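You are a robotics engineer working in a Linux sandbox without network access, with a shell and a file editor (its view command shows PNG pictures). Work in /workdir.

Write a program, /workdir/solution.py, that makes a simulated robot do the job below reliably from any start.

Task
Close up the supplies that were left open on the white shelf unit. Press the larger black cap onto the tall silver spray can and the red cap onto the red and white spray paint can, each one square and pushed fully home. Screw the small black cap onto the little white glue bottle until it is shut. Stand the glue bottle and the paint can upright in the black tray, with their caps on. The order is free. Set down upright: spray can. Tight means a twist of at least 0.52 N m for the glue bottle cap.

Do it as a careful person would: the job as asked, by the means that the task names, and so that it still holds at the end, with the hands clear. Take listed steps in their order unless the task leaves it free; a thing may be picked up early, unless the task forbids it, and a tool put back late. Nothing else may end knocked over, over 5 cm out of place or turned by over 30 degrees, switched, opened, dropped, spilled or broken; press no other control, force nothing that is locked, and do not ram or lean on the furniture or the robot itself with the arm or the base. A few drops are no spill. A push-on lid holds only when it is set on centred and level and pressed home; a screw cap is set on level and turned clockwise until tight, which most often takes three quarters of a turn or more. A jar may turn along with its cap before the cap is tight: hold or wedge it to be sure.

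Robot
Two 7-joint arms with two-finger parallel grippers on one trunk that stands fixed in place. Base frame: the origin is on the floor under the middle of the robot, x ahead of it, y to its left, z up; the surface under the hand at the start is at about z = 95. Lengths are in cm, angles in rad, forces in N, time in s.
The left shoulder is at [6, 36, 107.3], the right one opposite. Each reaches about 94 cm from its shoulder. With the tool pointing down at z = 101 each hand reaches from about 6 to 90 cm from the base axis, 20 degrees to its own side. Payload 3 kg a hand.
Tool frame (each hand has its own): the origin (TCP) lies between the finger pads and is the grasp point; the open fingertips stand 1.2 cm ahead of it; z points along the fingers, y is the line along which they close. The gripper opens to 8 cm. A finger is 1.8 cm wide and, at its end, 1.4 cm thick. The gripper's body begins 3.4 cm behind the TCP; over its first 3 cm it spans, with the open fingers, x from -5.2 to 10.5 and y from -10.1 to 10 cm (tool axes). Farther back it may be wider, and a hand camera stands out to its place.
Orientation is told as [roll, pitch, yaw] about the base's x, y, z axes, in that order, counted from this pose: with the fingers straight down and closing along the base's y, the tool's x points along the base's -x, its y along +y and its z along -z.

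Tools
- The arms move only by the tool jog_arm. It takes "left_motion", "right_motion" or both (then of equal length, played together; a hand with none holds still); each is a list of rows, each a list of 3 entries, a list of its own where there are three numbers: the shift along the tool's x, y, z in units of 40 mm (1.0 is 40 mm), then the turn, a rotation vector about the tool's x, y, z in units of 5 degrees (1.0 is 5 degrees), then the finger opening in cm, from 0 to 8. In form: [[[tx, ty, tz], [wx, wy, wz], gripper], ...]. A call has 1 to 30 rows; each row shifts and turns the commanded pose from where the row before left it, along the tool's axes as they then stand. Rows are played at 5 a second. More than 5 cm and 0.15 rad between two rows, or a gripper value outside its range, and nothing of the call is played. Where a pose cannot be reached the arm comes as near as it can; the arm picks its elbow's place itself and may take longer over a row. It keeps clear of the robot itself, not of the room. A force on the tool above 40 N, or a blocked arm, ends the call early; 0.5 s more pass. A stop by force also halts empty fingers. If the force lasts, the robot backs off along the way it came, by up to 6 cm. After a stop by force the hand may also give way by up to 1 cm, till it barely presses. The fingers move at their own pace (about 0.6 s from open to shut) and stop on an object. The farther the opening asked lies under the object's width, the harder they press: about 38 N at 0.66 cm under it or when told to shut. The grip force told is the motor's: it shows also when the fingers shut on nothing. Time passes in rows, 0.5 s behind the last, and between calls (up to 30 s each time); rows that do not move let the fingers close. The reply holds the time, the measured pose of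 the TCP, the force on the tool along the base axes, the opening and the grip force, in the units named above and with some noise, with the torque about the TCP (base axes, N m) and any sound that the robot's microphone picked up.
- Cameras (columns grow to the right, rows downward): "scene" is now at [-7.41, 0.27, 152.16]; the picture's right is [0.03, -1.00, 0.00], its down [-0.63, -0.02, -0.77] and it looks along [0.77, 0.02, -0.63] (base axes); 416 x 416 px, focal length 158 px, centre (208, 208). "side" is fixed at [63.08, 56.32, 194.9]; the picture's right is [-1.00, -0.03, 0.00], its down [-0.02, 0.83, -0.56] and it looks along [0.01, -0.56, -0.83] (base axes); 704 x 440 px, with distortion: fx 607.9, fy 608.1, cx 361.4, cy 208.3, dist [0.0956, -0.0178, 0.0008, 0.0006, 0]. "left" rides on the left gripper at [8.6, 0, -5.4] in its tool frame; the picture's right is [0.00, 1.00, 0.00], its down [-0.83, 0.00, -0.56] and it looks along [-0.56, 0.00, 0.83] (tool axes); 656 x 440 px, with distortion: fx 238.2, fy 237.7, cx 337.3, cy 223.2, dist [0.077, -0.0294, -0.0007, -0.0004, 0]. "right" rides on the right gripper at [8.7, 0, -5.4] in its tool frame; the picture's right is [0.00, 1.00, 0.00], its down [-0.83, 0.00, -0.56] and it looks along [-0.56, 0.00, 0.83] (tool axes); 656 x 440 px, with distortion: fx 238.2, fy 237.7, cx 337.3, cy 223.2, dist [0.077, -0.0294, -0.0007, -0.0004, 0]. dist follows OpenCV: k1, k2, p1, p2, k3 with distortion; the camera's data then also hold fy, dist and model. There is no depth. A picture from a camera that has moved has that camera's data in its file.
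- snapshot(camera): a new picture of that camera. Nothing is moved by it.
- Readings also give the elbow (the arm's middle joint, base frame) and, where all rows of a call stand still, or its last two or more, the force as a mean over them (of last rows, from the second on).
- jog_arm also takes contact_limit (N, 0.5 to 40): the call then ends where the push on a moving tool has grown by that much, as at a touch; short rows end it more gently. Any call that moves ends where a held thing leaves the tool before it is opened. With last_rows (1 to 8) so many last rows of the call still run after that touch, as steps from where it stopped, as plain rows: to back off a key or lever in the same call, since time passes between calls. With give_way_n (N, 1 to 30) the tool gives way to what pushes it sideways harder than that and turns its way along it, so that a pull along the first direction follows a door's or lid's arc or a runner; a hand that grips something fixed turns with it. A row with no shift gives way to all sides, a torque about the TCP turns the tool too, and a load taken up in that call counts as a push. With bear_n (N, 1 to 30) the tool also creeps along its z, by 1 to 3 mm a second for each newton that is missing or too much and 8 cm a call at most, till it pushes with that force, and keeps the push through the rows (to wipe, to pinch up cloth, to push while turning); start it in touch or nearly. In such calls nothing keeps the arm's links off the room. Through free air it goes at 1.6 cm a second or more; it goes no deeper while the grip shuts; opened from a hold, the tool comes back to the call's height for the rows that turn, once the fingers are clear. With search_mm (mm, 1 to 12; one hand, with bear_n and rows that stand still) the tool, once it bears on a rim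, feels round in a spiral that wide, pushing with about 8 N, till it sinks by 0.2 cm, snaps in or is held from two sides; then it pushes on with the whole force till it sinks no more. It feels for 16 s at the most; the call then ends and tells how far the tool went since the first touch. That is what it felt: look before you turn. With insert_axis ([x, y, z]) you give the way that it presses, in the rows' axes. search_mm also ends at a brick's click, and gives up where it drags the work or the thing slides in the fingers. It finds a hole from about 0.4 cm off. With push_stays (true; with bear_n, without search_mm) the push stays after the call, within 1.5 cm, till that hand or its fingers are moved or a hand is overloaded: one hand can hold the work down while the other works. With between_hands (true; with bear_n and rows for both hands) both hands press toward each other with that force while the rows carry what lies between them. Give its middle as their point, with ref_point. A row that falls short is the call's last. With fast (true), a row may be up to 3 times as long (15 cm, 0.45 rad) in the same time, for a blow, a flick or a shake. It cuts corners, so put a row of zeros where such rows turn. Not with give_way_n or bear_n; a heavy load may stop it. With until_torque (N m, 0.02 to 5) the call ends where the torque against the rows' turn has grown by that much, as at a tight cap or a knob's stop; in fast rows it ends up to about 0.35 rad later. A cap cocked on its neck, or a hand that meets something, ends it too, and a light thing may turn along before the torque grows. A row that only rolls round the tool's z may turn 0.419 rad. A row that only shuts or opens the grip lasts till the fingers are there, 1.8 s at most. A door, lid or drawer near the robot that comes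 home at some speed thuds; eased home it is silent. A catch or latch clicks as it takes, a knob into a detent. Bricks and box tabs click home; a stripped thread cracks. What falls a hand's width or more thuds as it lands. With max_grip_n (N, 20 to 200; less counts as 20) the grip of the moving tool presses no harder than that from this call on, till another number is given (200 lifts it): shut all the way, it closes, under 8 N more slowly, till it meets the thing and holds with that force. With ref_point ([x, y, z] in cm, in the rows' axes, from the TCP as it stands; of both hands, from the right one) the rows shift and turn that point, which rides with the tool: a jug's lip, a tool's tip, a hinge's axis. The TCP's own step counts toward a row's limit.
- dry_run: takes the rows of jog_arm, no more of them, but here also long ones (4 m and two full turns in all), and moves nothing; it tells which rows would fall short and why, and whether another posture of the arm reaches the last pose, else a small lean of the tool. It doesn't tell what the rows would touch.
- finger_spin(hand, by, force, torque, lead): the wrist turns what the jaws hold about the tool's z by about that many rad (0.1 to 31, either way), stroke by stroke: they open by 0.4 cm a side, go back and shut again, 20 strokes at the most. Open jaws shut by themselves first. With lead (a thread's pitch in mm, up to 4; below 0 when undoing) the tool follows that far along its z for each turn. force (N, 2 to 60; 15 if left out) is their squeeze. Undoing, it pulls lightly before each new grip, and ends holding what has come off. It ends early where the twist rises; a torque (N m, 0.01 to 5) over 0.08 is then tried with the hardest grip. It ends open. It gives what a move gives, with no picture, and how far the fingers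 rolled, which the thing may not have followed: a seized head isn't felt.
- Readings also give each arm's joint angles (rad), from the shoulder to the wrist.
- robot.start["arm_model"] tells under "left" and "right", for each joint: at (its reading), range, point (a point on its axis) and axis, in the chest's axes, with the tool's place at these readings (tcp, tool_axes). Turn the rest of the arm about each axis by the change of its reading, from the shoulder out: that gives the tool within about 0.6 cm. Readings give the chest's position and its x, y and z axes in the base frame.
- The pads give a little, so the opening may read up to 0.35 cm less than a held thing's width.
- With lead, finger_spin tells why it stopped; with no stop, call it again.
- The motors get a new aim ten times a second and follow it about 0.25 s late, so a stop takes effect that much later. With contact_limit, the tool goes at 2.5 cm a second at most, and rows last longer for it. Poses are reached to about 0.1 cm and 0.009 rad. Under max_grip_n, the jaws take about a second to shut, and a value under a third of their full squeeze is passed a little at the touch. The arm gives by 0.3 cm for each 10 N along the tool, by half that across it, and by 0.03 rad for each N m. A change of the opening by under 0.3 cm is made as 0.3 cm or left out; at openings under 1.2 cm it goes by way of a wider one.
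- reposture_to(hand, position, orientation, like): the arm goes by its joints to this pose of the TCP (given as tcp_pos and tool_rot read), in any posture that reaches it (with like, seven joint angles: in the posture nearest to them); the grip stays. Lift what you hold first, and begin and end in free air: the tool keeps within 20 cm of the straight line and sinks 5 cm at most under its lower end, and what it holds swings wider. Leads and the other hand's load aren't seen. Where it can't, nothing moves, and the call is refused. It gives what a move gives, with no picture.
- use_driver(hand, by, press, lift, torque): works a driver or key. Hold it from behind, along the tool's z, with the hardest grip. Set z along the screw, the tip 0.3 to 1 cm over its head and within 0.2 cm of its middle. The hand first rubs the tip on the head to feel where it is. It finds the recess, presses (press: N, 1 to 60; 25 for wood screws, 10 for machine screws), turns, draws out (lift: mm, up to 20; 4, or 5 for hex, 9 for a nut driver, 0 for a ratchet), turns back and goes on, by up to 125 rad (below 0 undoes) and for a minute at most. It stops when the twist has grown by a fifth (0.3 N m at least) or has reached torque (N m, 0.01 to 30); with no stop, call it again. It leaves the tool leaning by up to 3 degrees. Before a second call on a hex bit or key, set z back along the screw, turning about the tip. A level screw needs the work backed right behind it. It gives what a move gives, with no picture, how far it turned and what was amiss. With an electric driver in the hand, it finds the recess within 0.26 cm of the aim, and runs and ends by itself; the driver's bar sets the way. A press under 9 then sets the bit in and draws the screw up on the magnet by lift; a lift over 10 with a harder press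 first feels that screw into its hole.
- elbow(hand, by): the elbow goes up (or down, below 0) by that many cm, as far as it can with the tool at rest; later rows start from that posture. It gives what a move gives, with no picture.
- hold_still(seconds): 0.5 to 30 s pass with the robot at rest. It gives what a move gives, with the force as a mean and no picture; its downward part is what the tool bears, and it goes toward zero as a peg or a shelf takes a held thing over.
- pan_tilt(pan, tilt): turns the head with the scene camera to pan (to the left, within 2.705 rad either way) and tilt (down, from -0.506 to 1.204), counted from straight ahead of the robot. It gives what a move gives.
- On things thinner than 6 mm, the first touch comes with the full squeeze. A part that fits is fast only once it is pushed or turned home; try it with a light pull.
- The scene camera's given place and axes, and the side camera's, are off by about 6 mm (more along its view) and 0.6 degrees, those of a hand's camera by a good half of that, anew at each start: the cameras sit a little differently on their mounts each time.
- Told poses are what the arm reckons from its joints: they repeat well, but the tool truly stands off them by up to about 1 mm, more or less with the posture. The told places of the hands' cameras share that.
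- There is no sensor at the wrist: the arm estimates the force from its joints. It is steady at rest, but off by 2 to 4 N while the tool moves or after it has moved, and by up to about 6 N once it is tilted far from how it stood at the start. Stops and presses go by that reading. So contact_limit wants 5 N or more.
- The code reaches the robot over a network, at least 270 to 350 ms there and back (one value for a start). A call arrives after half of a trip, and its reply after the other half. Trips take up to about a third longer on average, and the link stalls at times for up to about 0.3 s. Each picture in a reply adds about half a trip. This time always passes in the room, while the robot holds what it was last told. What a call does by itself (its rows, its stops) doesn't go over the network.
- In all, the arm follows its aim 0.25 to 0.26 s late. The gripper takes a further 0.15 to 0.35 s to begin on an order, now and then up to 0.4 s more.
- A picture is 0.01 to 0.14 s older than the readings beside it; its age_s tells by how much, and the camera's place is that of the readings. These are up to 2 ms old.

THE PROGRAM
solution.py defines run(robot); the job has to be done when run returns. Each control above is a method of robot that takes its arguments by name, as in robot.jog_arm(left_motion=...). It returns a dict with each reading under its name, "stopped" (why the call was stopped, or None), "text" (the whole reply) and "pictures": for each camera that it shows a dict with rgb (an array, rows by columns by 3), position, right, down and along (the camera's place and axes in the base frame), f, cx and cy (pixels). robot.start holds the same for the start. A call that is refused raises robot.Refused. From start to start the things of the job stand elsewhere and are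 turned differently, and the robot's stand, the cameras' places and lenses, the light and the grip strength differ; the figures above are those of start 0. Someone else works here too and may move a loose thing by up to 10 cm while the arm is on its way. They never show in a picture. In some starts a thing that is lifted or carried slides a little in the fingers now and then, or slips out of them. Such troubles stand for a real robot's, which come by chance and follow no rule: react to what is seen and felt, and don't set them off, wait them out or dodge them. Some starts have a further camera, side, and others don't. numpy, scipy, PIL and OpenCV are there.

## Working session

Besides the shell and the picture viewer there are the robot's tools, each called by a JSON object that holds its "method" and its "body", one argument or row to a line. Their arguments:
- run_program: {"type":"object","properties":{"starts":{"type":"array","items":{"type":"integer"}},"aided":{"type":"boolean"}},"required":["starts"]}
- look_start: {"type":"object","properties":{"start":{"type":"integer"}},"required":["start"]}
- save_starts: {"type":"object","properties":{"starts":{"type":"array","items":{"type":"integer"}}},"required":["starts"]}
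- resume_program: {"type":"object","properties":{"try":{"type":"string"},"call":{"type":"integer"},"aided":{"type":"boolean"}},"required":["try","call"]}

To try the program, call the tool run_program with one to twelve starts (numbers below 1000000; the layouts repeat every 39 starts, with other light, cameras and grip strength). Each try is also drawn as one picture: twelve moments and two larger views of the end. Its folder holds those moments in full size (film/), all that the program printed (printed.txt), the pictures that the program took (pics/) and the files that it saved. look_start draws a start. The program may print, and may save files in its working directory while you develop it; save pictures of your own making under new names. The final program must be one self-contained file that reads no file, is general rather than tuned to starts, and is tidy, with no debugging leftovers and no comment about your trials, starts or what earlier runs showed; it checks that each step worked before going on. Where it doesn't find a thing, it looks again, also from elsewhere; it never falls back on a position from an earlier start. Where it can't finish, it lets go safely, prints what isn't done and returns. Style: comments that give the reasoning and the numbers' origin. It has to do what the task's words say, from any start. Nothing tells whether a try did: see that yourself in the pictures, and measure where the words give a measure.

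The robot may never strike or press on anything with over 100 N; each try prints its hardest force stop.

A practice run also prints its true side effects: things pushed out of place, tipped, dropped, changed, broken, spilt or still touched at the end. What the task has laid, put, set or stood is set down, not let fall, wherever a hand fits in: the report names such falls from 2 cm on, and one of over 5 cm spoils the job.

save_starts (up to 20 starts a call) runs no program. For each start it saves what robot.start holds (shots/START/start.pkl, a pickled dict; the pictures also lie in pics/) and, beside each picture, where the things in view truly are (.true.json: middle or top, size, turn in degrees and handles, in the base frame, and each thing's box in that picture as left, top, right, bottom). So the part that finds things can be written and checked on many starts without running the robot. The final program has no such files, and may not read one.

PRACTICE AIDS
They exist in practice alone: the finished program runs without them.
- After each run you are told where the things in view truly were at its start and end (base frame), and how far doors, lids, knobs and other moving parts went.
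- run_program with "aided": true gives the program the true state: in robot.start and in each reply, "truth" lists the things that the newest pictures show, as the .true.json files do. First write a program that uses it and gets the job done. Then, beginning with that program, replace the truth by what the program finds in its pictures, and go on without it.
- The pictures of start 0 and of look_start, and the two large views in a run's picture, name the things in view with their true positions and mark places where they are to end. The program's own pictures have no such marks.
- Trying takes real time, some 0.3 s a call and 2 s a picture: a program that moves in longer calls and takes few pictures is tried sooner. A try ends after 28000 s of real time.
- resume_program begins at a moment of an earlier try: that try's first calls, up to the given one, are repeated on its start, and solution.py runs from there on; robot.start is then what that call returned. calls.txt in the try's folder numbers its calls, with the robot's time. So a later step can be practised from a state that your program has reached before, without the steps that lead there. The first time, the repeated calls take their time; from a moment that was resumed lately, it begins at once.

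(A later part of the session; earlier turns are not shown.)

```bash
cd /workdir && cat src/a_head.py src/b_arm.py src/c_shapes.py
```

```text
"""Cap two spray cans and a glue bottle, then stand the bottle and the paint can in the tray.

The program has four layers: a model of the arms, vision that fits known shapes to the
pictures, a planner that keeps the arms clear of what was seen, and the job itself.
Lengths are in cm, forces in N and angles in rad unless a name or comment says degrees.
"""
import contextlib
import functools
import heapq
import itertools
import warnings
from collections import namedtuple

import cv2
import numpy as np
from scipy.ndimage import maximum_filter
from scipy.spatial.distance import cdist
from scipy.spatial.transform import Rotation

UP = np.array([0.0, 0.0, 1.0])
TOP = 95.0                  # height of the shelf unit's top, from the task
TOP_SIZE = (127, 64)        # its length and depth, measured in the pictures
HANDS = ("left", "right")


def unit(v):
    return v / (np.linalg.norm(v, axis=-1, keepdims=True) + 1e-9)


def about_z(angle):
    c, s = np.cos(angle), np.sin(angle)
    o = 0 * c
    return np.stack([c, -s, o, s, c, o, o, o, o + 1], -1).reshape(np.shape(c) + (3, 3))


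def about_y(angle):
    c, s = np.cos(angle), np.sin(angle)
    o = 0 * c
    return np.stack([c, o, s, o, o + 1, o, -s, o, c], -1).reshape(np.shape(c) + (3, 3))


def turned(rotation_vector):
    return Rotation.from_rotvec(rotation_vector).as_matrix()


def turn_of(matrix):
    return Rotation.from_matrix(matrix).as_rotvec()


# ---------------------------------------------------------------------------------------------
# The arms
# ---------------------------------------------------------------------------------------------

# Link lengths, as robot.start["arm_model"] gives them: shoulder to elbow, elbow to wrist and
# wrist to TCP, each in its own link's axes. The left arm's joints 1, 3, 5 and 7 count backwards.
UPPER_ARM = np.array([8.25, 0.0, 31.6])
FOREARM = np.array([-8.25, 0.0, 38.4])
WRIST = np.array([-8.8, 0.0, 20.7])
ARM_LENGTH = np.linalg.norm(UPPER_ARM) + np.linalg.norm(FOREARM)
SHOULDER = {"left": np.array([6.0, 36.0, 107.3]), "right": np.array([6.0, -36.0, 107.3])}
JOINT_SIGN = {"left": np.array([-1.0, 1, -1, 1, -1, 1, -1]), "right": np.ones(7)}
JOINT_LOW = np.array([-2.862, -1.728, -2.862, 0.105, -2.862, -0.576, -3.648])
JOINT_HIGH = np.array([2.862, 1.728, 2.862, 3.037, 2.862, 3.124, 2.077])
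FINGERS_DOWN = np.diag([-1.0, 1.0, -1.0])     # the tool's axes at roll = pitch = yaw = 0

# The gripper as balls (x, y, z, radius) in the tool's axes, after the sizes in the task.
GRIPPER_BALLS = np.array(
    [(x, y, -4.5, 1.15) for x in (-1.0, 1.0) for y in np.linspace(-9.2, 9.2, 9)]      # palm
    + [(0.0, y, -8.4, 2.6) for y in np.linspace(-7.9, 7.9, 5)]                        # body
    + [(-3.5, 0.0, -6.4, 2.4)]                                                        # its box
    + [(0.0, 0.0, z, 4.8) for z in (-14.0, -18.0, -22.0)]                             # flange
    + [(0.0, y, -13.0, 2.8) for y in (-7.0, 7.0)]                                     # plug
    + [(4.4, 0.0, -8.8, 1.3), (6.6, 0.0, -7.7, 1.3), (9.2, 0.0, -6.4, 2.2)])          # camera
# One finger; y counts from the face of its pad.
FINGER_BALLS = np.array([(0.0, 0.7, 0.3, 1.15), (0.0, 1.3, -1.2, 1.3), (0.0, 1.5, -2.6, 1.4)])
# The forearm in the axes of its last link; it bulges to one side, taken here as both.
FOREARM_BALLS = np.array(
    [(0.0, 0.0, 0.0, 6.2), (0.0, 0.0, -22.0, 6.3), (0.0, 0.0, -30.0, 6.3)]
    + [(0.0, s * y, z, r) for s in (-1, 1) for y, z, r in ((7.0, 0.0, 6.0), (7.5, -8.5, 4.5), (5.5, -16.0, 5.0))])


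def tool_axes(heading, lean):
    """Axes of a tool whose jaws close level. Its camera lies behind it along `heading`;
    a positive lean tips the fingers ahead, a negative one back, under the camera."""
    return about_z(heading) @ about_y(-np.asarray(lean, float)) @ FINGERS_DOWN


def links(hand, q):
    """Place and axes of the TCP, and the inner points of the arm, for any array of postures."""
    q = np.asarray(q) * JOINT_SIGN[hand]
    r1 = about_z(q[..., 0])
    r3 = r1 @ about_y(q[..., 1]) @ about_z(q[..., 2])
    r4 = r3 @ about_y(q[..., 3])
    r5 = r4 @ about_z(q[..., 4])
    r6 = r5 @ about_y(q[..., 5])
    elbow = SHOULDER[hand] + r3 @ UPPER_ARM
    wrist = elbow + r4 @ FOREARM
    joint_axes = [r1[..., 2], r1[..., 1], r3[..., 2], r3[..., 1], r5[..., 2], r5[..., 1], r6[..., 2]]
    return dict(tcp=wrist + r6 @ WRIST, axes=r6 @ about_z(q[..., 6]), elbow=elbow, wrist=wrist,
                forearm=r5, joint_axes=np.stack(joint_axes, -2))


def slack(q):
    """How far the joint nearest to one of its stops is from it."""
    return np.minimum(q - JOINT_LOW, JOINT_HIGH - q).min(-1)


def postures(hand, tcp, axes, step=0.06):
    """All postures that put the tool there, in closed form for each angle of the last joint."""
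    q7 = np.arange(JOINT_LOW[6], JOINT_HIGH[6], step) * JOINT_SIGN[hand][6]
    r6 = axes @ about_z(-q7)
    span = tcp - r6 @ WRIST - SHOULDER[hand]
    a, b = np.linalg.norm(UPPER_ARM), np.linalg.norm(FOREARM)
    straight = np.arccos(UPPER_ARM @ FOREARM / (a * b))
    with np.errstate(invalid="ignore"):
        q4 = straight + np.arccos(((span * span).sum(1) - a * a - b * b) / (2 * a * b))
        span4 = about_y(-q4) @ UPPER_ARM + FOREARM
        span6 = np.einsum("nji,nj->ni", r6, span)
        spread = np.arccos(span4[:, 2] / np.hypot(span6[:, 0], span6[:, 2]))
    found = []
    for side in (1, -1):
        q6 = (np.arctan2(-span6[:, 0], span6[:, 2]) + side * spread + 1.5) % (2 * np.pi) - 1.5
        span5 = np.einsum("nij,nj->ni", about_y(q6), span6)
        q5 = np.arctan2(span5[:, 1], -span5[:, 0])
        r3 = r6 @ about_y(-q6) @ about_z(-q5) @ about_y(-q4)
        for s in (1, -1):
            found.append(np.stack([np.arctan2(s * r3[:, 1, 2], s * r3[:, 0, 2]),
                                   s * np.arccos(np.clip(r3[:, 2, 2], -1, 1)),
                                   np.arctan2(s * r3[:, 2, 1], -s * r3[:, 2, 0]), q4, q5, q6, q7], 1))
    q = np.concatenate(found) * JOINT_SIGN[hand]
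    return q[slack(q) > 0.05]


def follow(hand, q, tcp, axes, steps=4):
    """Move postures toward tool poses by the least joint motion, as jog_arm does.
    Returns the postures and whether each one got there."""
    q = np.array(q, float)
    for _ in range(steps + 1):
        arm = links(hand, q)
        pivots = np.stack([arm["elbow"] * 0 + SHOULDER[hand]] * 3 + [arm["elbow"]] + [arm["wrist"]] * 2
                          + [arm["tcp"]], -2)
        spin = arm["joint_axes"] * JOINT_SIGN[hand][:, None]
        # 30 cm of shift weigh as much as 1 rad of turn.
        jacobian = np.concatenate([np.cross(spin, arm["tcp"][..., None, :] - pivots) / 30, spin], -1)
        twist = 0.5 * np.cross(arm["axes"], axes, axis=-2).sum(-1)
        miss = np.concatenate([(tcp - arm["tcp"]) / 30, twist], -1)
        normal = jacobian.swapaxes(-1, -2) @ jacobian + 1e-4 * np.eye(6)
        change = (jacobian @ np.linalg.solve(normal, miss[..., None]))[..., 0]
        q += change / np.maximum(1, abs(change).max(-1, keepdims=True) / 0.4)
    return q, np.linalg.norm(miss, axis=-1) < 0.004


def gripper_balls(opening):
    fingers = [(FINGER_BALLS + [0, opening / 2, 0, 0]) * [1, side, 1, 1] for side in (1, -1)]
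    return np.concatenate(fingers + [GRIPPER_BALLS])


def placed(balls, origin, axes):
    """Balls given in a frame, for any array of such frames, in base axes."""
    centres = balls[:, :3] @ axes.swapaxes(-1, -2) + origin[..., None, :]
    return np.concatenate([centres, np.broadcast_to(balls[:, 3:], centres.shape[:-1] + (1,))], -1)


def arm_balls(hand, arm):
    """Balls that cover the arm from the shoulder to the wrist."""
    share = np.array([0.0, 0.35, 0.7, 1.0])[:, None]
    upper = SHOULDER[hand] + share * (arm["elbow"] - SHOULDER[hand])[..., None, :]
    upper = np.concatenate([upper, np.full(upper.shape[:-1] + (1,), 9.0)], -1)
    return np.concatenate([placed(FOREARM_BALLS, arm["wrist"], arm["forearm"]), upper], -2)


# ---------------------------------------------------------------------------------------------
# The things
# ---------------------------------------------------------------------------------------------

def corner(a, b):
    """Distance from a right-angled corner, given the distances from its two faces."""
    return np.where((a > 0) & (b > 0), np.sqrt(a * a + b * b), np.maximum(a, b))


class Turned:
    """A round shape. Each row of its profile, from the foot up, gives a radius, a height, whether
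    that ring shows as a line, and the colour of the surface from there to the next row."""

    def __init__(self, *profile):
        self.profile = profile
        self.r, self.h = np.array([row[:2] for row in profile], float).T
        self.radius, self.height = self.r.max(), self.h.max()
        # Outward normal (radial, axial) of the foot and of each band of the surface.
        self.normals = np.r_[[[0.0, -1.0]], unit(np.stack([np.diff(self.h), -np.diff(self.r)], 1))]

    def topped(self, cap, seat):
        """This shape with `cap` on it, the cap's rim at the height `seat`."""
        below = [row for row in self.profile if row[1] < seat - 0.05]
        neck = (np.interp(seat, self.h, self.r), seat, False, None)
        return Turned(*below, neck, *[(r, h + seat, line, colour) for r, h, line, colour in cap.profile])

    def narrowed(self, share):
        return Turned(*[(r * share, *rest) for r, *rest in self.profile])

    def frame(self, foot, axes, eye):
        """For each foot: axes toward the eye, across and up the shape, and the eye's place in them."""
        to_eye = eye - foot
        up = np.broadcast_to(axes[..., 2], to_eye.shape)
        height = (to_eye * up).sum(-1, keepdims=True)
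        level = to_eye - height * up + 1e-4 * axes[..., 0]
        toward = unit(level)
        frame = np.stack([toward, np.cross(up, toward), up], -2).astype(np.float32)
        return frame, np.linalg.norm(level, axis=-1, keepdims=True), height

    def outline(self, foot, axes, eye, pitch):
        """Points about `pitch` apart on the lines that the eye sees of the shape standing at each
        foot: its rings and its flanks. Gives the points, their tangents and which of them count."""
        frame, away, above = self.frame(foot, axes, eye)
        points, tangents, shown = [], [], []
        for k, (r, h, line, _) in enumerate(self.profile[:-1]):
            count = 4 * int(np.ceil(np.pi * max(r, 1.5) / pitch / 2))
            angle = (np.arange(count) + 0.5) * 2 * np.pi / count
            c, s = np.cos(angle), np.sin(angle)
            lower, upper = (nr * (away * c - r) + nh * (above - h) > 0 for nr, nh in self.normals[k:k + 2])
            points.append(np.stack([r * c, r * s, h + 0 * c], -1))
            tangents.append(np.stack([-s, c, 0 * c], -1))
            # A ring without a line of its own shows only where the surface turns away from the eye.
            shown.append((lower | upper) if line else (lower ^ upper))
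            nr, nh = self.normals[k + 1]
            dr, dh = self.r[k + 1] - r, self.h[k + 1] - h
            if nr > 0.2 and dh > 0.4 * pitch:
                c = (r * nr - (above - h) * nh) / (away * nr)
                count = int(np.ceil(min(dh / pitch, 25)))
                share = np.tile((np.arange(count) + 0.5) / count, 2)
                s = np.sqrt(np.maximum(1 - c * c, 0)) * np.repeat([1, -1], count)
                radius, o = r + share * dr, 0 * s
                points.append(np.stack([radius * c, radius * s, h + share * dh + o], -1))
                tangents.append(unit(np.stack([dr * c + o, dr * s, dh + o], -1)))
                shown.append(s != 0)
        points, tangents = (np.concatenate([np.broadcast_to(a, m.shape + (3,)) for a, m in zip(parts, shown)],
                                           -2, dtype=np.float32) @ frame for parts in (points, tangents))
        return points + foot[..., None, :].astype(np.float32), tangents, np.concatenate(shown, -1)

    def patches(self, foot, axes, eye):
        """Points on the coloured surfaces, their colours, and how large each patch looks."""
        frame, away, above = self.frame(foot, axes, eye)
        rows = [(k, share, angle) for k, row in enumerate(self.profile[:-1]) if row[3]
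                for share in (0.3, 0.7) for angle in (-2.2, -0.7, 0.0, 0.7, 2.2)]
        k, share, angle = (np.array(column) for column in zip(*rows))
        dr, dh = np.diff(self.r)[k], np.diff(self.h)[k]
        r, h = self.r[k] + share * dr, self.h[k] + share * dh
        facing = dh * (away * np.cos(angle) - r) - dr * (above - h)
        points = np.stack([r * np.cos(angle), r * np.sin(angle), h], -1).astype(np.float32) @ frame
        return points + foot[..., None, :], [self.profile[i][3] for i in k], np.maximum(facing, 0) * r

    def distance(self, local):
        """From points in the shape's own axes to the cylinder that just holds it."""
        x, y, z = np.moveaxis(local, -1, 0)
        return corner(np.sqrt(x * x + y * y) - self.radius, abs(z - self.height / 2) - self.height / 2)

    def hides(self, foot, axes, points, eye):
        """Which of the points lie behind the shape, as seen from the eye."""
        start, way = (points - foot) @ axes, (eye - points) @ axes
        a = (way[:, :2] ** 2).sum(1) + 1e-6
        middle = -(start[:, :2] * way[:, :2]).sum(1) / a
        half = np.sqrt(np.maximum(middle ** 2 + (self.radius ** 2 - (start[:, :2] ** 2).sum(1)) / a, 0))
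        ends = np.sort((np.array([0, self.height]) - start[:, 2:]) / (way[:, 2:] + 1e-6), 1)
        first = np.maximum(np.maximum(middle - half, ends[:, 0]), 0)
        last = np.minimum(np.minimum(middle + half, ends[:, 1]), 1)
        t = first[:, None] + (last - first)[:, None] * np.linspace(0.04, 0.96, 12)
        inside = start[:, None] + t[..., None] * way[:, None]
        depth = np.interp(inside[..., 2], self.h, self.r) - np.hypot(inside[..., 0], inside[..., 1])
        return (last - first > 0.003) & (depth.max(1) > 0.04)


class Tub:
    """The tray: an open box with a lip and rounded corners, its long side along its own y."""
    half = np.array([10.05, 15.55])     # to the outside of the lip
    inner = np.array([8.5, 14.0])     # to the inside of the walls, at the floor
    height, floor, radius = 7.0, 0.4, 18.0

    def outline(self, foot, axes, eye, pitch):
        points, tangents = [], []
        for k in (0, 1):
            along = np.arange(2.0 - self.half[k], self.half[k] - 1.9, 2 * pitch)    # short of the corners
            for side in (1, -1):
                points.append(np.outer(along, np.eye(3)[k]) + side * self.half[1 - k] * np.eye(3)[1 - k])
                tangents.append(np.tile(np.eye(3)[k], (len(along), 1)))
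        points, tangents = np.concatenate(points) + (self.height - 0.2) * UP, np.concatenate(tangents)
        points = points @ axes.swapaxes(-1, -2) + foot[..., None, :]
        tangents = np.broadcast_to(tangents @ axes.swapaxes(-1, -2), points.shape)
        return points, tangents, np.ones(points.shape[:-1], bool)

    def patches(self, foot, axes, eye):
        grid = np.array([(x, y, self.height) for x in np.linspace(-8, 8, 4) for y in np.linspace(-13.5, 13.5, 5)])
        points = grid @ axes.swapaxes(-1, -2) + foot[..., None, :]
        return points, ["black"] * len(grid), np.ones(points.shape[:-1])

    def distance(self, local):
        """From points in the tray's own axes to its walls or its floor."""
        x, y, z = abs(local[..., 0]), abs(local[..., 1]), local[..., 2]
        outside = corner(x - self.half[0], y - self.half[1])
        wall = np.maximum(outside, np.minimum(self.inner[0] - x, self.inner[1] - y))
        return np.minimum(corner(wall, z - self.height), corner(outside, z - self.floor))

    def hides(self, foot, axes, points, eye):
        """A point under the lip is hidden if the line of sight passes through a wall."""
        start, way = (points - foot) @ axes, (eye - points) @ axes
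        reach = np.clip((self.height - 0.3 - start[:, 2]) / np.maximum(way[:, 2], 1e-6), 0, 1)
        path = start[:, None] + (reach[:, None] * np.linspace(0, 1, 10))[..., None] * way[:, None]
        within = (abs(path[..., :2]) < self.half - 0.6).all(-1)
        return within.any(1) & ~within.all(1)


# Profiles measured in close pictures from the hand cameras, to about 0.5 mm.
HAIR_CAN = Turned((2.8, 0, True, "silver"), (2.8, 23.95, True, "silver"), (1.95, 25.95, True, None),
                  (0.6, 26.3, False, None), (0.88, 26.8, True, "white"), (0.88, 28.1, False, "white"),
                  (0, 28.15, False, None))
HAIR_CAP = Turned((2.82, 0, True, "black"), (2.82, 3.95, False, None), (2.55, 4.38, True, "black"),
                  (0, 4.4, False, None))
PAINT_CAN = Turned((3.3, 0, False, None), (3.3, 0.35, True, "red"), (3.3, 2.0, False, "white"),
                   (3.28, 14.45, True, "silver"), (2.65, 15.65, False, None), (1.9, 16.25, False, None),
                   (1.4, 16.5, False, None), (0.8, 16.52, False, None), (0.8, 17.8, False, "white"),
                   (0, 17.9, False, None))
PAINT_CAP = Turned((3.2, 0, True, "red"), (3.2, 4.7, False, None), (2.9, 5.12, False, "red"),
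                   (0, 5.15, False, None))
BOTTLE = Turned((2.1, 0, True, "white"), (2.1, 7.0, False, "white"), (1.87, 8.85, True, "black"),
                (1.62, 9.2, True, "white"), (1.57, 10.68, False, None), (1.45, 10.7, True, None),
                (0, 10.71, False, None))
BOTTLE_CAP = Turned((1.88, 0, True, "black"), (1.88, 1.6, True, "black"), (0, 1.62, False, None))
TRAY = Tub()


def standoff(shape, axes):
    """From the point that a resting shape has under its middle to its foot."""
    axis = axes[:, 2]
    return (shape.radius * np.hypot(*axis[:2]) + shape.height / 2 * abs(axis[2])) * UP - shape.height / 2 * axis


class Thing:
    """A shape with the place of its foot's middle and its axes. A fit gives it `edges`, the share of
    its outline that was confirmed, `match`, the same for outline and colour together, and `shown`,
    in how many whole views' worth it was seen."""

    def __init__(self, name, shape, foot=(0, 0, 0), axes=np.eye(3)):
        self.name, self.shape, self.foot, self.axes = name, shape, np.array(foot, float), axes
        self.edges = self.match = self.shown = 0.0

    def at(self, foot, axes=None):
        return Thing(self.name, self.shape, foot, self.axes if axes is None else axes)

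    def on(self, spot, axes):
        """A copy that rests on that spot."""
        return self.at(spot + standoff(self.shape, axes), axes)

    @property
    def spot(self):
        return self.foot - standoff(self.shape, self.axes)

    @property
    def middle(self):
        return self.foot + self.axes[:, 2] * self.shape.height / 2

    @property
    def lies(self):
        return abs(self.axes[2, 2]) < 0.5

    @property
    def merit(self):
        return self.match * self.shown / (self.shown + 1)


def within(thing, tray):
    return (abs((thing.spot - tray.foot) @ tray.axes)[:2] < TRAY.inner).all()


def overlap(first, second):
    """Whether two resting things would have to be in each other. A black cap counts as that all
    over the black tray, whose floor would pass for it."""
    if first.shape is TRAY:
        first, second = second, first
    local = (first.spot + 1.5 * UP - second.foot) @ second.axes
    if second.shape is TRAY:
        black = first.shape in (HAIR_CAP, BOTTLE_CAP)
        return (abs(local[:2]) < TRAY.half - 1).all() and (black or second.shape.distance(local + 2 * UP) < 1)
    return second.shape.distance(local) < first.shape.radius - 1
```

```bash
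cd /workdir && cat src/d_vision.py
```

```text
# ---------------------------------------------------------------------------------------------
# Vision
# ---------------------------------------------------------------------------------------------

CAMERAS = ("left", "right", "scene")
# The task's figures for how far each camera may be shifted and turned on its mount.
MOUNT_DOUBT = np.array([[0.35] * 3 + [0.006] * 3] * 2 + [[0.8] * 3 + [0.01] * 3])
MOVED = 11.5                # how far someone else may have moved a thing: the task's 10 cm and a margin


def ramp(value, zero, one):
    return np.clip((value - zero) / (one - zero), 0, 1)


def sample(image, pixels, border=0.0):
    """The image's values at an array of sub-pixel places."""
    grid = np.ascontiguousarray(pixels, np.float32).reshape(-1, pixels.shape[-2], 2)
    values = cv2.remap(image, grid, None, cv2.INTER_LINEAR, borderValue=(border,) * 4)
    return values.reshape(pixels.shape[:-1] + image.shape[2:])


class View:
    """A picture with its camera. `balls` cover the robot, whose pixels are left out."""

    def __init__(self, camera, picture, balls):
        self.camera, self.rgb = camera, np.asarray(picture["rgb"])
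        self.told = (np.array(picture["position"], float),
                     np.array([picture["right"], picture["down"], picture["along"]], float).T)
        self.eye, self.axes = self.told
        self.focal = np.array([picture["f"], picture.get("fy", picture["f"])], np.float32)
        self.centre = np.array([picture["cx"], picture["cy"]], np.float32)
        self.lens = np.array(picture.get("dist", np.zeros(5)), np.float32)
        # In logarithms an edge is equally strong in any exposure; the 15 keeps the grain of black down.
        self.tones = np.log(cv2.GaussianBlur(self.rgb.astype(np.float32), (0, 0), 0.7) + 15)
        # A blurred edge keeps its place only in linear light, so exact fits undo the camera's gamma.
        self.light = cv2.GaussianBlur((self.rgb.astype(np.float32) / 255) ** 2.2, (0, 0), 0.7)
        self.free = self.uncovered(balls)
        self.maps = None
        self.carried = []           # what the hands held when the picture was taken

    def remount(self, mounts):
        """Correct the told place of the camera by its shift and turn on its mount."""
        (eye, axes), mount = self.told, mounts[CAMERAS.index(self.camera)]
        self.eye, self.axes = eye + axes @ mount[:3], axes @ turned(mount[3:])

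    def rays(self, pixels):
        """Lines of sight in the camera's own axes."""
        matrix = np.array([[self.focal[0], 0, self.centre[0]], [0, self.focal[1], self.centre[1]], [0, 0, 1]])
        flat = cv2.undistortPoints(np.array(pixels, float).reshape(-1, 1, 2), matrix, self.lens)[:, 0]
        return np.c_[flat, np.ones(len(flat))]

    def uncovered(self, balls):
        rows, columns = self.rgb.shape[:2]
        grid = np.stack(np.meshgrid(np.arange(1.5, columns, 4), np.arange(1.5, rows, 4)), -1)
        to_ball = (balls[:, :3] - self.eye) @ self.axes
        distance = np.linalg.norm(to_ball, axis=1)
        keep = (distance > 1.25 * balls[:, 3]) & (to_ball[:, 2] > 0)       # not the camera's own housing
        edge = np.sqrt(1 - (balls[keep, 3] / distance[keep]) ** 2)
        covered = (unit(self.rays(grid)) @ unit(to_ball[keep]).T > edge).any(1).reshape(grid.shape[:2])
        free = cv2.resize((~covered).astype(np.float32), (columns, rows))
        free[:3] = free[-3:] = free[:, :3] = free[:, -3:] = 0
        return free

    def project(self, points):
        local = (points - self.eye).astype(np.float32) @ self.axes.astype(np.float32)
        depth = np.maximum(local[..., 2], 0.01)
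        x, y = local[..., 0] / depth, local[..., 1] / depth
        r2 = np.minimum(x * x + y * y, 3.0)       # past the corners the lens formula would fold back
        k1, k2, p1, p2 = self.lens[:4]
        scale = 1 + r2 * (k1 + k2 * r2) + 2 * np.clip(p1 * y + p2 * x, -0.1, 0.1)
        return np.stack([x * scale + p2 * r2, y * scale + p1 * r2], -1) * self.focal + self.centre

    def hidden(self, points, thing, others):
        """Which points of a thing lie behind one of the others, or behind a hand's load."""
        things = [*others, *(load for load in self.carried if load.name != thing.name)]
        return sum((t.shape.hides(t.foot, t.axes, points, self.eye) for t in things), np.zeros(len(points), bool))

    def pixel_size(self, place):
        return np.linalg.norm(place - self.eye) / self.focal[0]

    def features(self, top):
        """Maps of edge direction and of the four colours, the latter judged against the white top."""
        if self.maps is None:
            dx, dy = (cv2.Sobel(self.tones, -1, a, 1 - a) / 8 for a in (1, 0))
            # Doubling the angle lets light-dark and dark-light edges count alike and clutter cancel.
            power = (dx * dx + dy * dy).sum(2)
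            doubled = np.stack([(dx * dx - dy * dy).sum(2), 2 * (dx * dy).sum(2)], -1)
            edges = cv2.GaussianBlur(doubled / (power + 0.05 ** 2)[..., None], (0, 0), 1.5)
            spots = top.spots(3, 2)
            for load in self.carried:
                spots = spots[~load.shape.hides(load.foot, load.axes, spots, self.eye)]
            pixels = self.project(spots)
            on_top = sample(self.tones, pixels)[sample(self.free, pixels) > 0.9]
            white = np.percentile(on_top if len(on_top) > 30 else self.tones.reshape(-1, 3), 60, axis=0)
            relative = self.tones - white.astype(np.float32)
            light, red = relative.mean(2), ramp(relative[..., 0] - relative[..., 1], 0.25, 0.55)
            self.maps = dict(edges=edges, red=red, black=ramp(light, -0.3, -0.75) * (1 - red),
                             white=ramp(light, -0.8, -0.35) * (1 - red),
                             silver=ramp(light, -1.4, -0.9) * (1 - red))
        return self.maps


class Top:
    """The top of the shelf unit. Its x runs along it away from the robot; the wall is at -y."""

    def __init__(self, views):
        """Lay the pictures onto the top's plane and find the light rectangle of its size."""
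        middle, reach = np.array([90.0, 0.0, TOP]), 130
        grid = np.moveaxis(np.mgrid[-reach:reach, -reach:reach, :1][..., 0], 0, -1).astype(np.float32)
        # Edge directions are cubed to make them selective while they keep their sign.
        moments = 0
        for view in views:
            pixels = view.project(grid + middle)
            light = np.where(sample(view.free, pixels) > 0.9, sample(view.tones.min(2), pixels), np.nan)
            dx, dy = np.nan_to_num(np.gradient(light))
            dx, dy = np.array([dx, dy]) / np.sqrt(dx * dx + dy * dy + 0.003)
            moments = moments + np.stack([dx ** 3, 3 * dx * dx * dy, 3 * dx * dy * dy, dy ** 3], -1)
        length, depth = TOP_SIZE
        self.score = -np.inf
        for angle in np.radians(np.arange(-60, 120)):
            axes = about_z(angle)
            laid = sample(moments, (grid[..., :2] @ axes[:2, :2].T + reach)[..., ::-1])
            ends, sides = ((laid @ [c ** 3, c * c * s, c * s * s, s ** 3]).cumsum(1 - k)
                           for k, (c, s) in enumerate(axes[:2, :2].T))
            ends, sides = ends[:, depth:] - ends[:, :-depth], sides[length:] - sides[:-length]
            score = ends[:-length] - ends[length:] + sides[:, :-depth] - sides[:, depth:]
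            if score.max() > self.score:
                i, j = np.unravel_index(score.argmax(), score.shape)
                self.score, self.axes = score.max(), axes
                self.middle = middle + axes @ [i + length / 2 - reach, j + depth / 2 - reach, 0]

    def local(self, points):
        return (points - self.middle) @ self.axes

    def inset(self, points):
        """How far inside the top's edge the points lie."""
        local = abs(self.local(points))
        return np.minimum(TOP_SIZE[0] / 2 - local[..., 0], TOP_SIZE[1] / 2 - local[..., 1])

    def grid(self, pitch, inset):
        x, y = (np.arange(inset - size / 2, size / 2 - inset, pitch) for size in TOP_SIZE)
        return np.stack(np.meshgrid(x, y, [0.0], indexing="ij"), -1)[:, :, 0] @ self.axes.T + self.middle

    def spots(self, pitch, inset):
        return self.grid(pitch, inset).reshape(-1, 3)


def colour_match(shape, foot, axes, view, top, hidden=None):
    """How well the picture has the shape's colours where they belong, from 0 to 1."""
    points, colours, weight = shape.patches(foot, axes, view.eye)
    pixels = view.project(points)
    weight = weight * sample(view.free, pixels)
    if hidden:
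        weight = weight * ~hidden(points)
    total = count = 0
    for colour in set(colours):
        part = np.array(colours) == colour
        size = weight[..., part].sum(-1) + 1e-6
        # Each colour has a like say, however small its area, as long as it shows at all.
        say = np.minimum(size / (weight.sum(-1) + 1e-3) * 12, 1)
        total = total + say * (sample(view.features(top)[colour], pixels[..., part, :])
                               * weight[..., part]).sum(-1) / size
        count = count + say
    return (total + 0.005) / (count + 0.01)


def rough_match(shape, feet, axes, views, top):
    """A score, tolerant to about 0.5 cm, for the shape standing at each of many places."""
    total = weights = 0
    for view in views:
        points, tangents, shown = shape.outline(feet, axes, view.eye, 1.8)
        pixels = view.project(points)
        tx, ty = np.moveaxis(unit(view.project(points + 0.1 * tangents) - pixels), -1, 0)
        edges = sample(view.features(top)["edges"], pixels)
        counted = shown * sample(view.free, pixels)
        along = ((edges[..., 0] * (ty * ty - tx * tx) - edges[..., 1] * 2 * tx * ty) * counted).sum(-1)
        weight = counted.sum(-1) / (shown.sum(-1) + 1e-6)
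        total = total + weight * along / (counted.sum(-1) + 1e-6) * colour_match(shape, feet, axes, view, top)
        weights = weights + weight
    return total / (weights + 0.5)


def candidates(shape, axes, views, top, pitch, near):
    """The likeliest spots of a shape on the top, with their scores; all within MOVED of `near`, if given."""
    grid = top.grid(pitch, 1.0)
    spots, score = grid.reshape(-1, 3), np.zeros(grid.shape[:2])
    # Nothing of the job can be farther from a shoulder than an arm's reach and the thing's own size.
    centres, radius = (list(SHOULDER.values()), 92 + shape.radius) if near is None else ([near], MOVED)
    tried = np.flatnonzero(cdist(spots, centres).min(1) < radius)
    for part in np.array_split(tried, 1 + len(tried) // 1500):
        score.flat[part] = rough_match(shape, spots[part] + standoff(shape, axes), axes, views, top)
    peaks = np.flatnonzero((score == maximum_filter(score, 5)) & (score > 0))
    return [(score.flat[i], spots[i]) for i in peaks[np.argsort(-score.flat[peaks])[:12]]]


def freedom(shifts, turns=(), pivot=(0, 0, 0)):
    """What a fit may change, one row for each shift (cm) and each turn (rad) about a point that
    lies at `pivot` from the foot. A row's length is the doubt about it."""
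    return np.array([[*shift, 0, 0, 0] for shift in shifts] + [[*np.cross(pivot, turn), *turn] for turn in turns])


def on_the_top(thing):
    """The freedom of a resting thing: it may slide, and turn if that shows."""
    turns = [0.5 * UP] if thing.shape is TRAY or thing.lies else []
    return freedom(3 * np.eye(3)[:2], turns, thing.middle - thing.foot)


def edge_search(thing, view, others, reach):
    """Look `reach` pixels to both sides of each visible outline point. Gives the offsets looked at,
    the edge strength there, and by how many pixels each shift and turn would move the point."""
    pitch = max(0.3, 4 * view.pixel_size(thing.foot + thing.axes[:, 2] * thing.shape.height))
    points, tangents, shown = thing.shape.outline(thing.foot, thing.axes, view.eye, pitch)
    points, tangents = points[shown], tangents[shown]
    shown = ~thing.shape.hides(thing.foot, thing.axes, points, view.eye)
    whole = shown.sum()
    shown &= (sample(view.free, view.project(points)) > 0.99) & ~view.hidden(points, thing, others)
    if shown.sum() < 6:
        return None
    points, tangents = points[shown], tangents[shown]
    pixels = view.project(points)
    along = unit(view.project(points + 0.05 * tangents) - pixels)
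    across = along[:, ::-1] * [1, -1]
    offsets = np.arange(-reach - 1, reach + 1.1, 0.5)
    line = pixels[:, None] + offsets[:, None] * across[:, None]
    light = sum(sample(view.light, line + k * along[:, None]) for k in (-1.5, 0, 1.5)) / 3
    strength = np.linalg.norm(np.diff(light[:, 1:] + light[:, :-1], axis=1) / (light.mean(1)[:, None] + 0.015), axis=-1)
    shift = np.stack([((view.project(points + 0.1 * e) - pixels) * across).sum(1) / 0.1 for e in np.eye(3)], 1)
    return offsets[1:-1], strength, np.c_[shift, np.cross(points - thing.foot, shift)], shown.sum() / whole


def nearest_edges(offsets, strength, width):
    """Offset and trust of the edge that best answers each point, nearer ones preferred."""
    left, mid, right = strength[:, :-2], strength[:, 1:-1], strength[:, 2:]
    # An edge of 8 % a pixel stands well out of the grain and of soft shadows.
    trust = ((mid >= left) & (mid > right)) * mid ** 2 / (mid ** 2 + 0.08 ** 2)
    pick = (np.arange(len(mid)), (trust * mid ** 0.5 * np.exp(-0.5 * (offsets[1:-1] / width) ** 2)).argmax(1))
    bend = np.maximum(2 * mid[pick] - left[pick] - right[pick], 1e-6)
    return offsets[1:-1][pick[1]] + np.clip(0.25 * (right[pick] - left[pick]) / bend, -0.25, 0.25), trust[pick]


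def robust_step(rows, miss, trust, width, known, off):
    """Least squares for rows @ change = miss, deaf to misses far over `width`. The unknowns
    stand `off` from what was known before, with the inverse covariance `known`."""
    change = np.zeros(len(off))
    for _ in range(4):
        weight = trust / (1 + ((miss - rows @ change) / width) ** 2) ** 2
        change = np.linalg.solve(rows.T @ (rows * weight[:, None]) + known, rows.T @ (weight * miss) - known @ off)
    return change


def fit(thing, views, others, top, doubt=None, reach=0.8):
    """A copy of a thing with its outline moved onto the edges in the pictures, first by trying the
    first two shifts of its freedom within `reach`, then by least squares."""
    thing, doubt = thing.at(thing.foot), on_the_top(thing) if doubt is None else doubt
    steps = np.linspace(-reach, reach, 17)
    shifts = np.stack(np.meshgrid(steps, steps), -1).reshape(-1, 2) @ unit(doubt[:2, :3])
    votes = -0.01 * np.linalg.norm(shifts, axis=1)
    for view in views:
        pixels = int(min(1.5 * reach / view.pixel_size(thing.foot + thing.axes[:, 2] * thing.shape.height), 30))
        found = edge_search(thing, view, others, pixels + 2)
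        if found:
            offsets, strength, moves, _ = found
            strength = strength / (strength.max(1, keepdims=True) + 0.1)
            index = np.clip(np.round((moves[:, :3] @ shifts.T - offsets[0]) * 2), 0, len(offsets) - 1)
            votes += np.take_along_axis(strength, index.astype(int), 1).sum(0)
    thing.foot += shifts[votes.argmax()]

    done = np.zeros(len(doubt))
    for width in (2.5, 1.8, 1.3, 1.0):
        found = [(view, edge_search(thing, view, others, 5)) for view in views]
        found = [(view, *nearest_edges(*f[:2], width), *f[2:]) for view, f in found if f]
        if not found:
            return thing
        miss, trust, moves = (np.concatenate([f[k] for f in found]) for k in (1, 2, 3))
        change = robust_step(moves @ doubt.T, miss, trust, width, np.eye(len(doubt)), done)
        done += change
        thing.foot += (change @ doubt)[:3]
        thing.axes = turned((change @ doubt)[3:]) @ thing.axes
    shares = np.array([f[4] for f in found])
    edges = np.array([np.mean(trust * np.exp(-0.5 * miss ** 2)) for _, miss, trust, _, _ in found])
    colours = [colour_match(thing.shape, thing.foot, thing.axes, view, top,
                            functools.partial(view.hidden, thing=thing, others=others)) for view, *_ in found]
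    thing.shown = shares.sum()
    thing.edges, thing.match = (shares @ part / (thing.shown + 0.1) for part in (edges, edges * colours))
    return thing


def calibrate(sightings, mounts, widths=(2.5, 2.0, 1.6, 1.3, 1.0, 1.0)):
    """Fit the cameras' mounts and the places of standing things together. The arms' poses are exact
    and the things' sizes known, so views that disagree about a thing betray the mounts.
    A sighting is a view, a thing in it, and what may hide that thing."""
    things = list(dict.fromkeys(thing for _, thing, _ in sightings))
    size = mounts.size + 2 * len(things)
    known = np.diag([1.0] * mounts.size + [0.1] * 2 * len(things))
    for width in widths:
        rows, misses, trusts = [], [], []
        for view, thing, others in sightings:
            view.remount(mounts)
            found = edge_search(thing, view, others, 5)
            if found:
                c, k, shift = 6 * CAMERAS.index(view.camera), mounts.size + 2 * things.index(thing), found[2][:, :3]
                turn = found[2][:, 3:] + np.cross(thing.foot - view.eye, shift)
                row = np.zeros((len(shift), size))
                row[:, c:c + 6] = -np.c_[shift @ view.axes, turn @ view.axes] * MOUNT_DOUBT[c // 6]
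                row[:, k:k + 2] = shift[:, :2]
                miss, trust = nearest_edges(*found[:2], width)
                rows.append(row), misses.append(miss), trusts.append(trust)
        if rows:
            off = np.r_[(mounts / MOUNT_DOUBT).ravel(), np.zeros(2 * len(things))]
            change = robust_step(*map(np.concatenate, (rows, misses, trusts)), 1.5 * width, known, off)
            mounts = mounts + change[:mounts.size].reshape(mounts.shape) * MOUNT_DOUBT
            for thing, shift in zip(things, change[mounts.size:].reshape(-1, 2)):
                thing.foot = thing.foot + [*shift, 0]
    for view, _, _ in sightings:
        view.remount(mounts)
    return mounts


def search(thing, views, others, top, tipped=False, near=None):
    """The best fit of a thing on the top where the others leave room. It is taken to be upright
    unless it may have `tipped`, and to be anywhere unless it has to be `near` a spot."""
    headings = about_z(np.radians(np.arange(0, 360, 10)))
    attitudes = [(axes, 1.6) for axes in headings[:18]] if thing.shape is TRAY else [(np.eye(3), 0.8)]
    if tipped:
        attitudes += [(axes @ about_y(np.pi / 2), 1.2) for axes in headings]
    guesses = [(score, thing.on(spot, axes)) for axes, pitch in attitudes
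               for score, spot in candidates(thing.shape, axes, views, top, pitch, near)]
    guesses = [guess for guess in sorted(guesses, key=lambda guess: -guess[0])
               if not any(overlap(guess[1], other) for other in others)]
    upright = [guess for guess in guesses if not guess[1].lies]
    best, best_score = thing.at(thing.foot), 0
    for rough, guess in upright[:5] + [guess for guess in guesses if guess[1].lies][:8]:
        if any(other.shape is TRAY and within(guess, other) for other in others):
            guess.foot += TRAY.floor * UP
        for _ in range(3 if thing.shape is TRAY or guess.lies else 1):      # a turn is only guessed to 5 degrees
            guess = fit(guess, views, others, top)
        if rough * guess.merit > best_score:
            best, best_score = guess, rough * guess.merit
    return best
```

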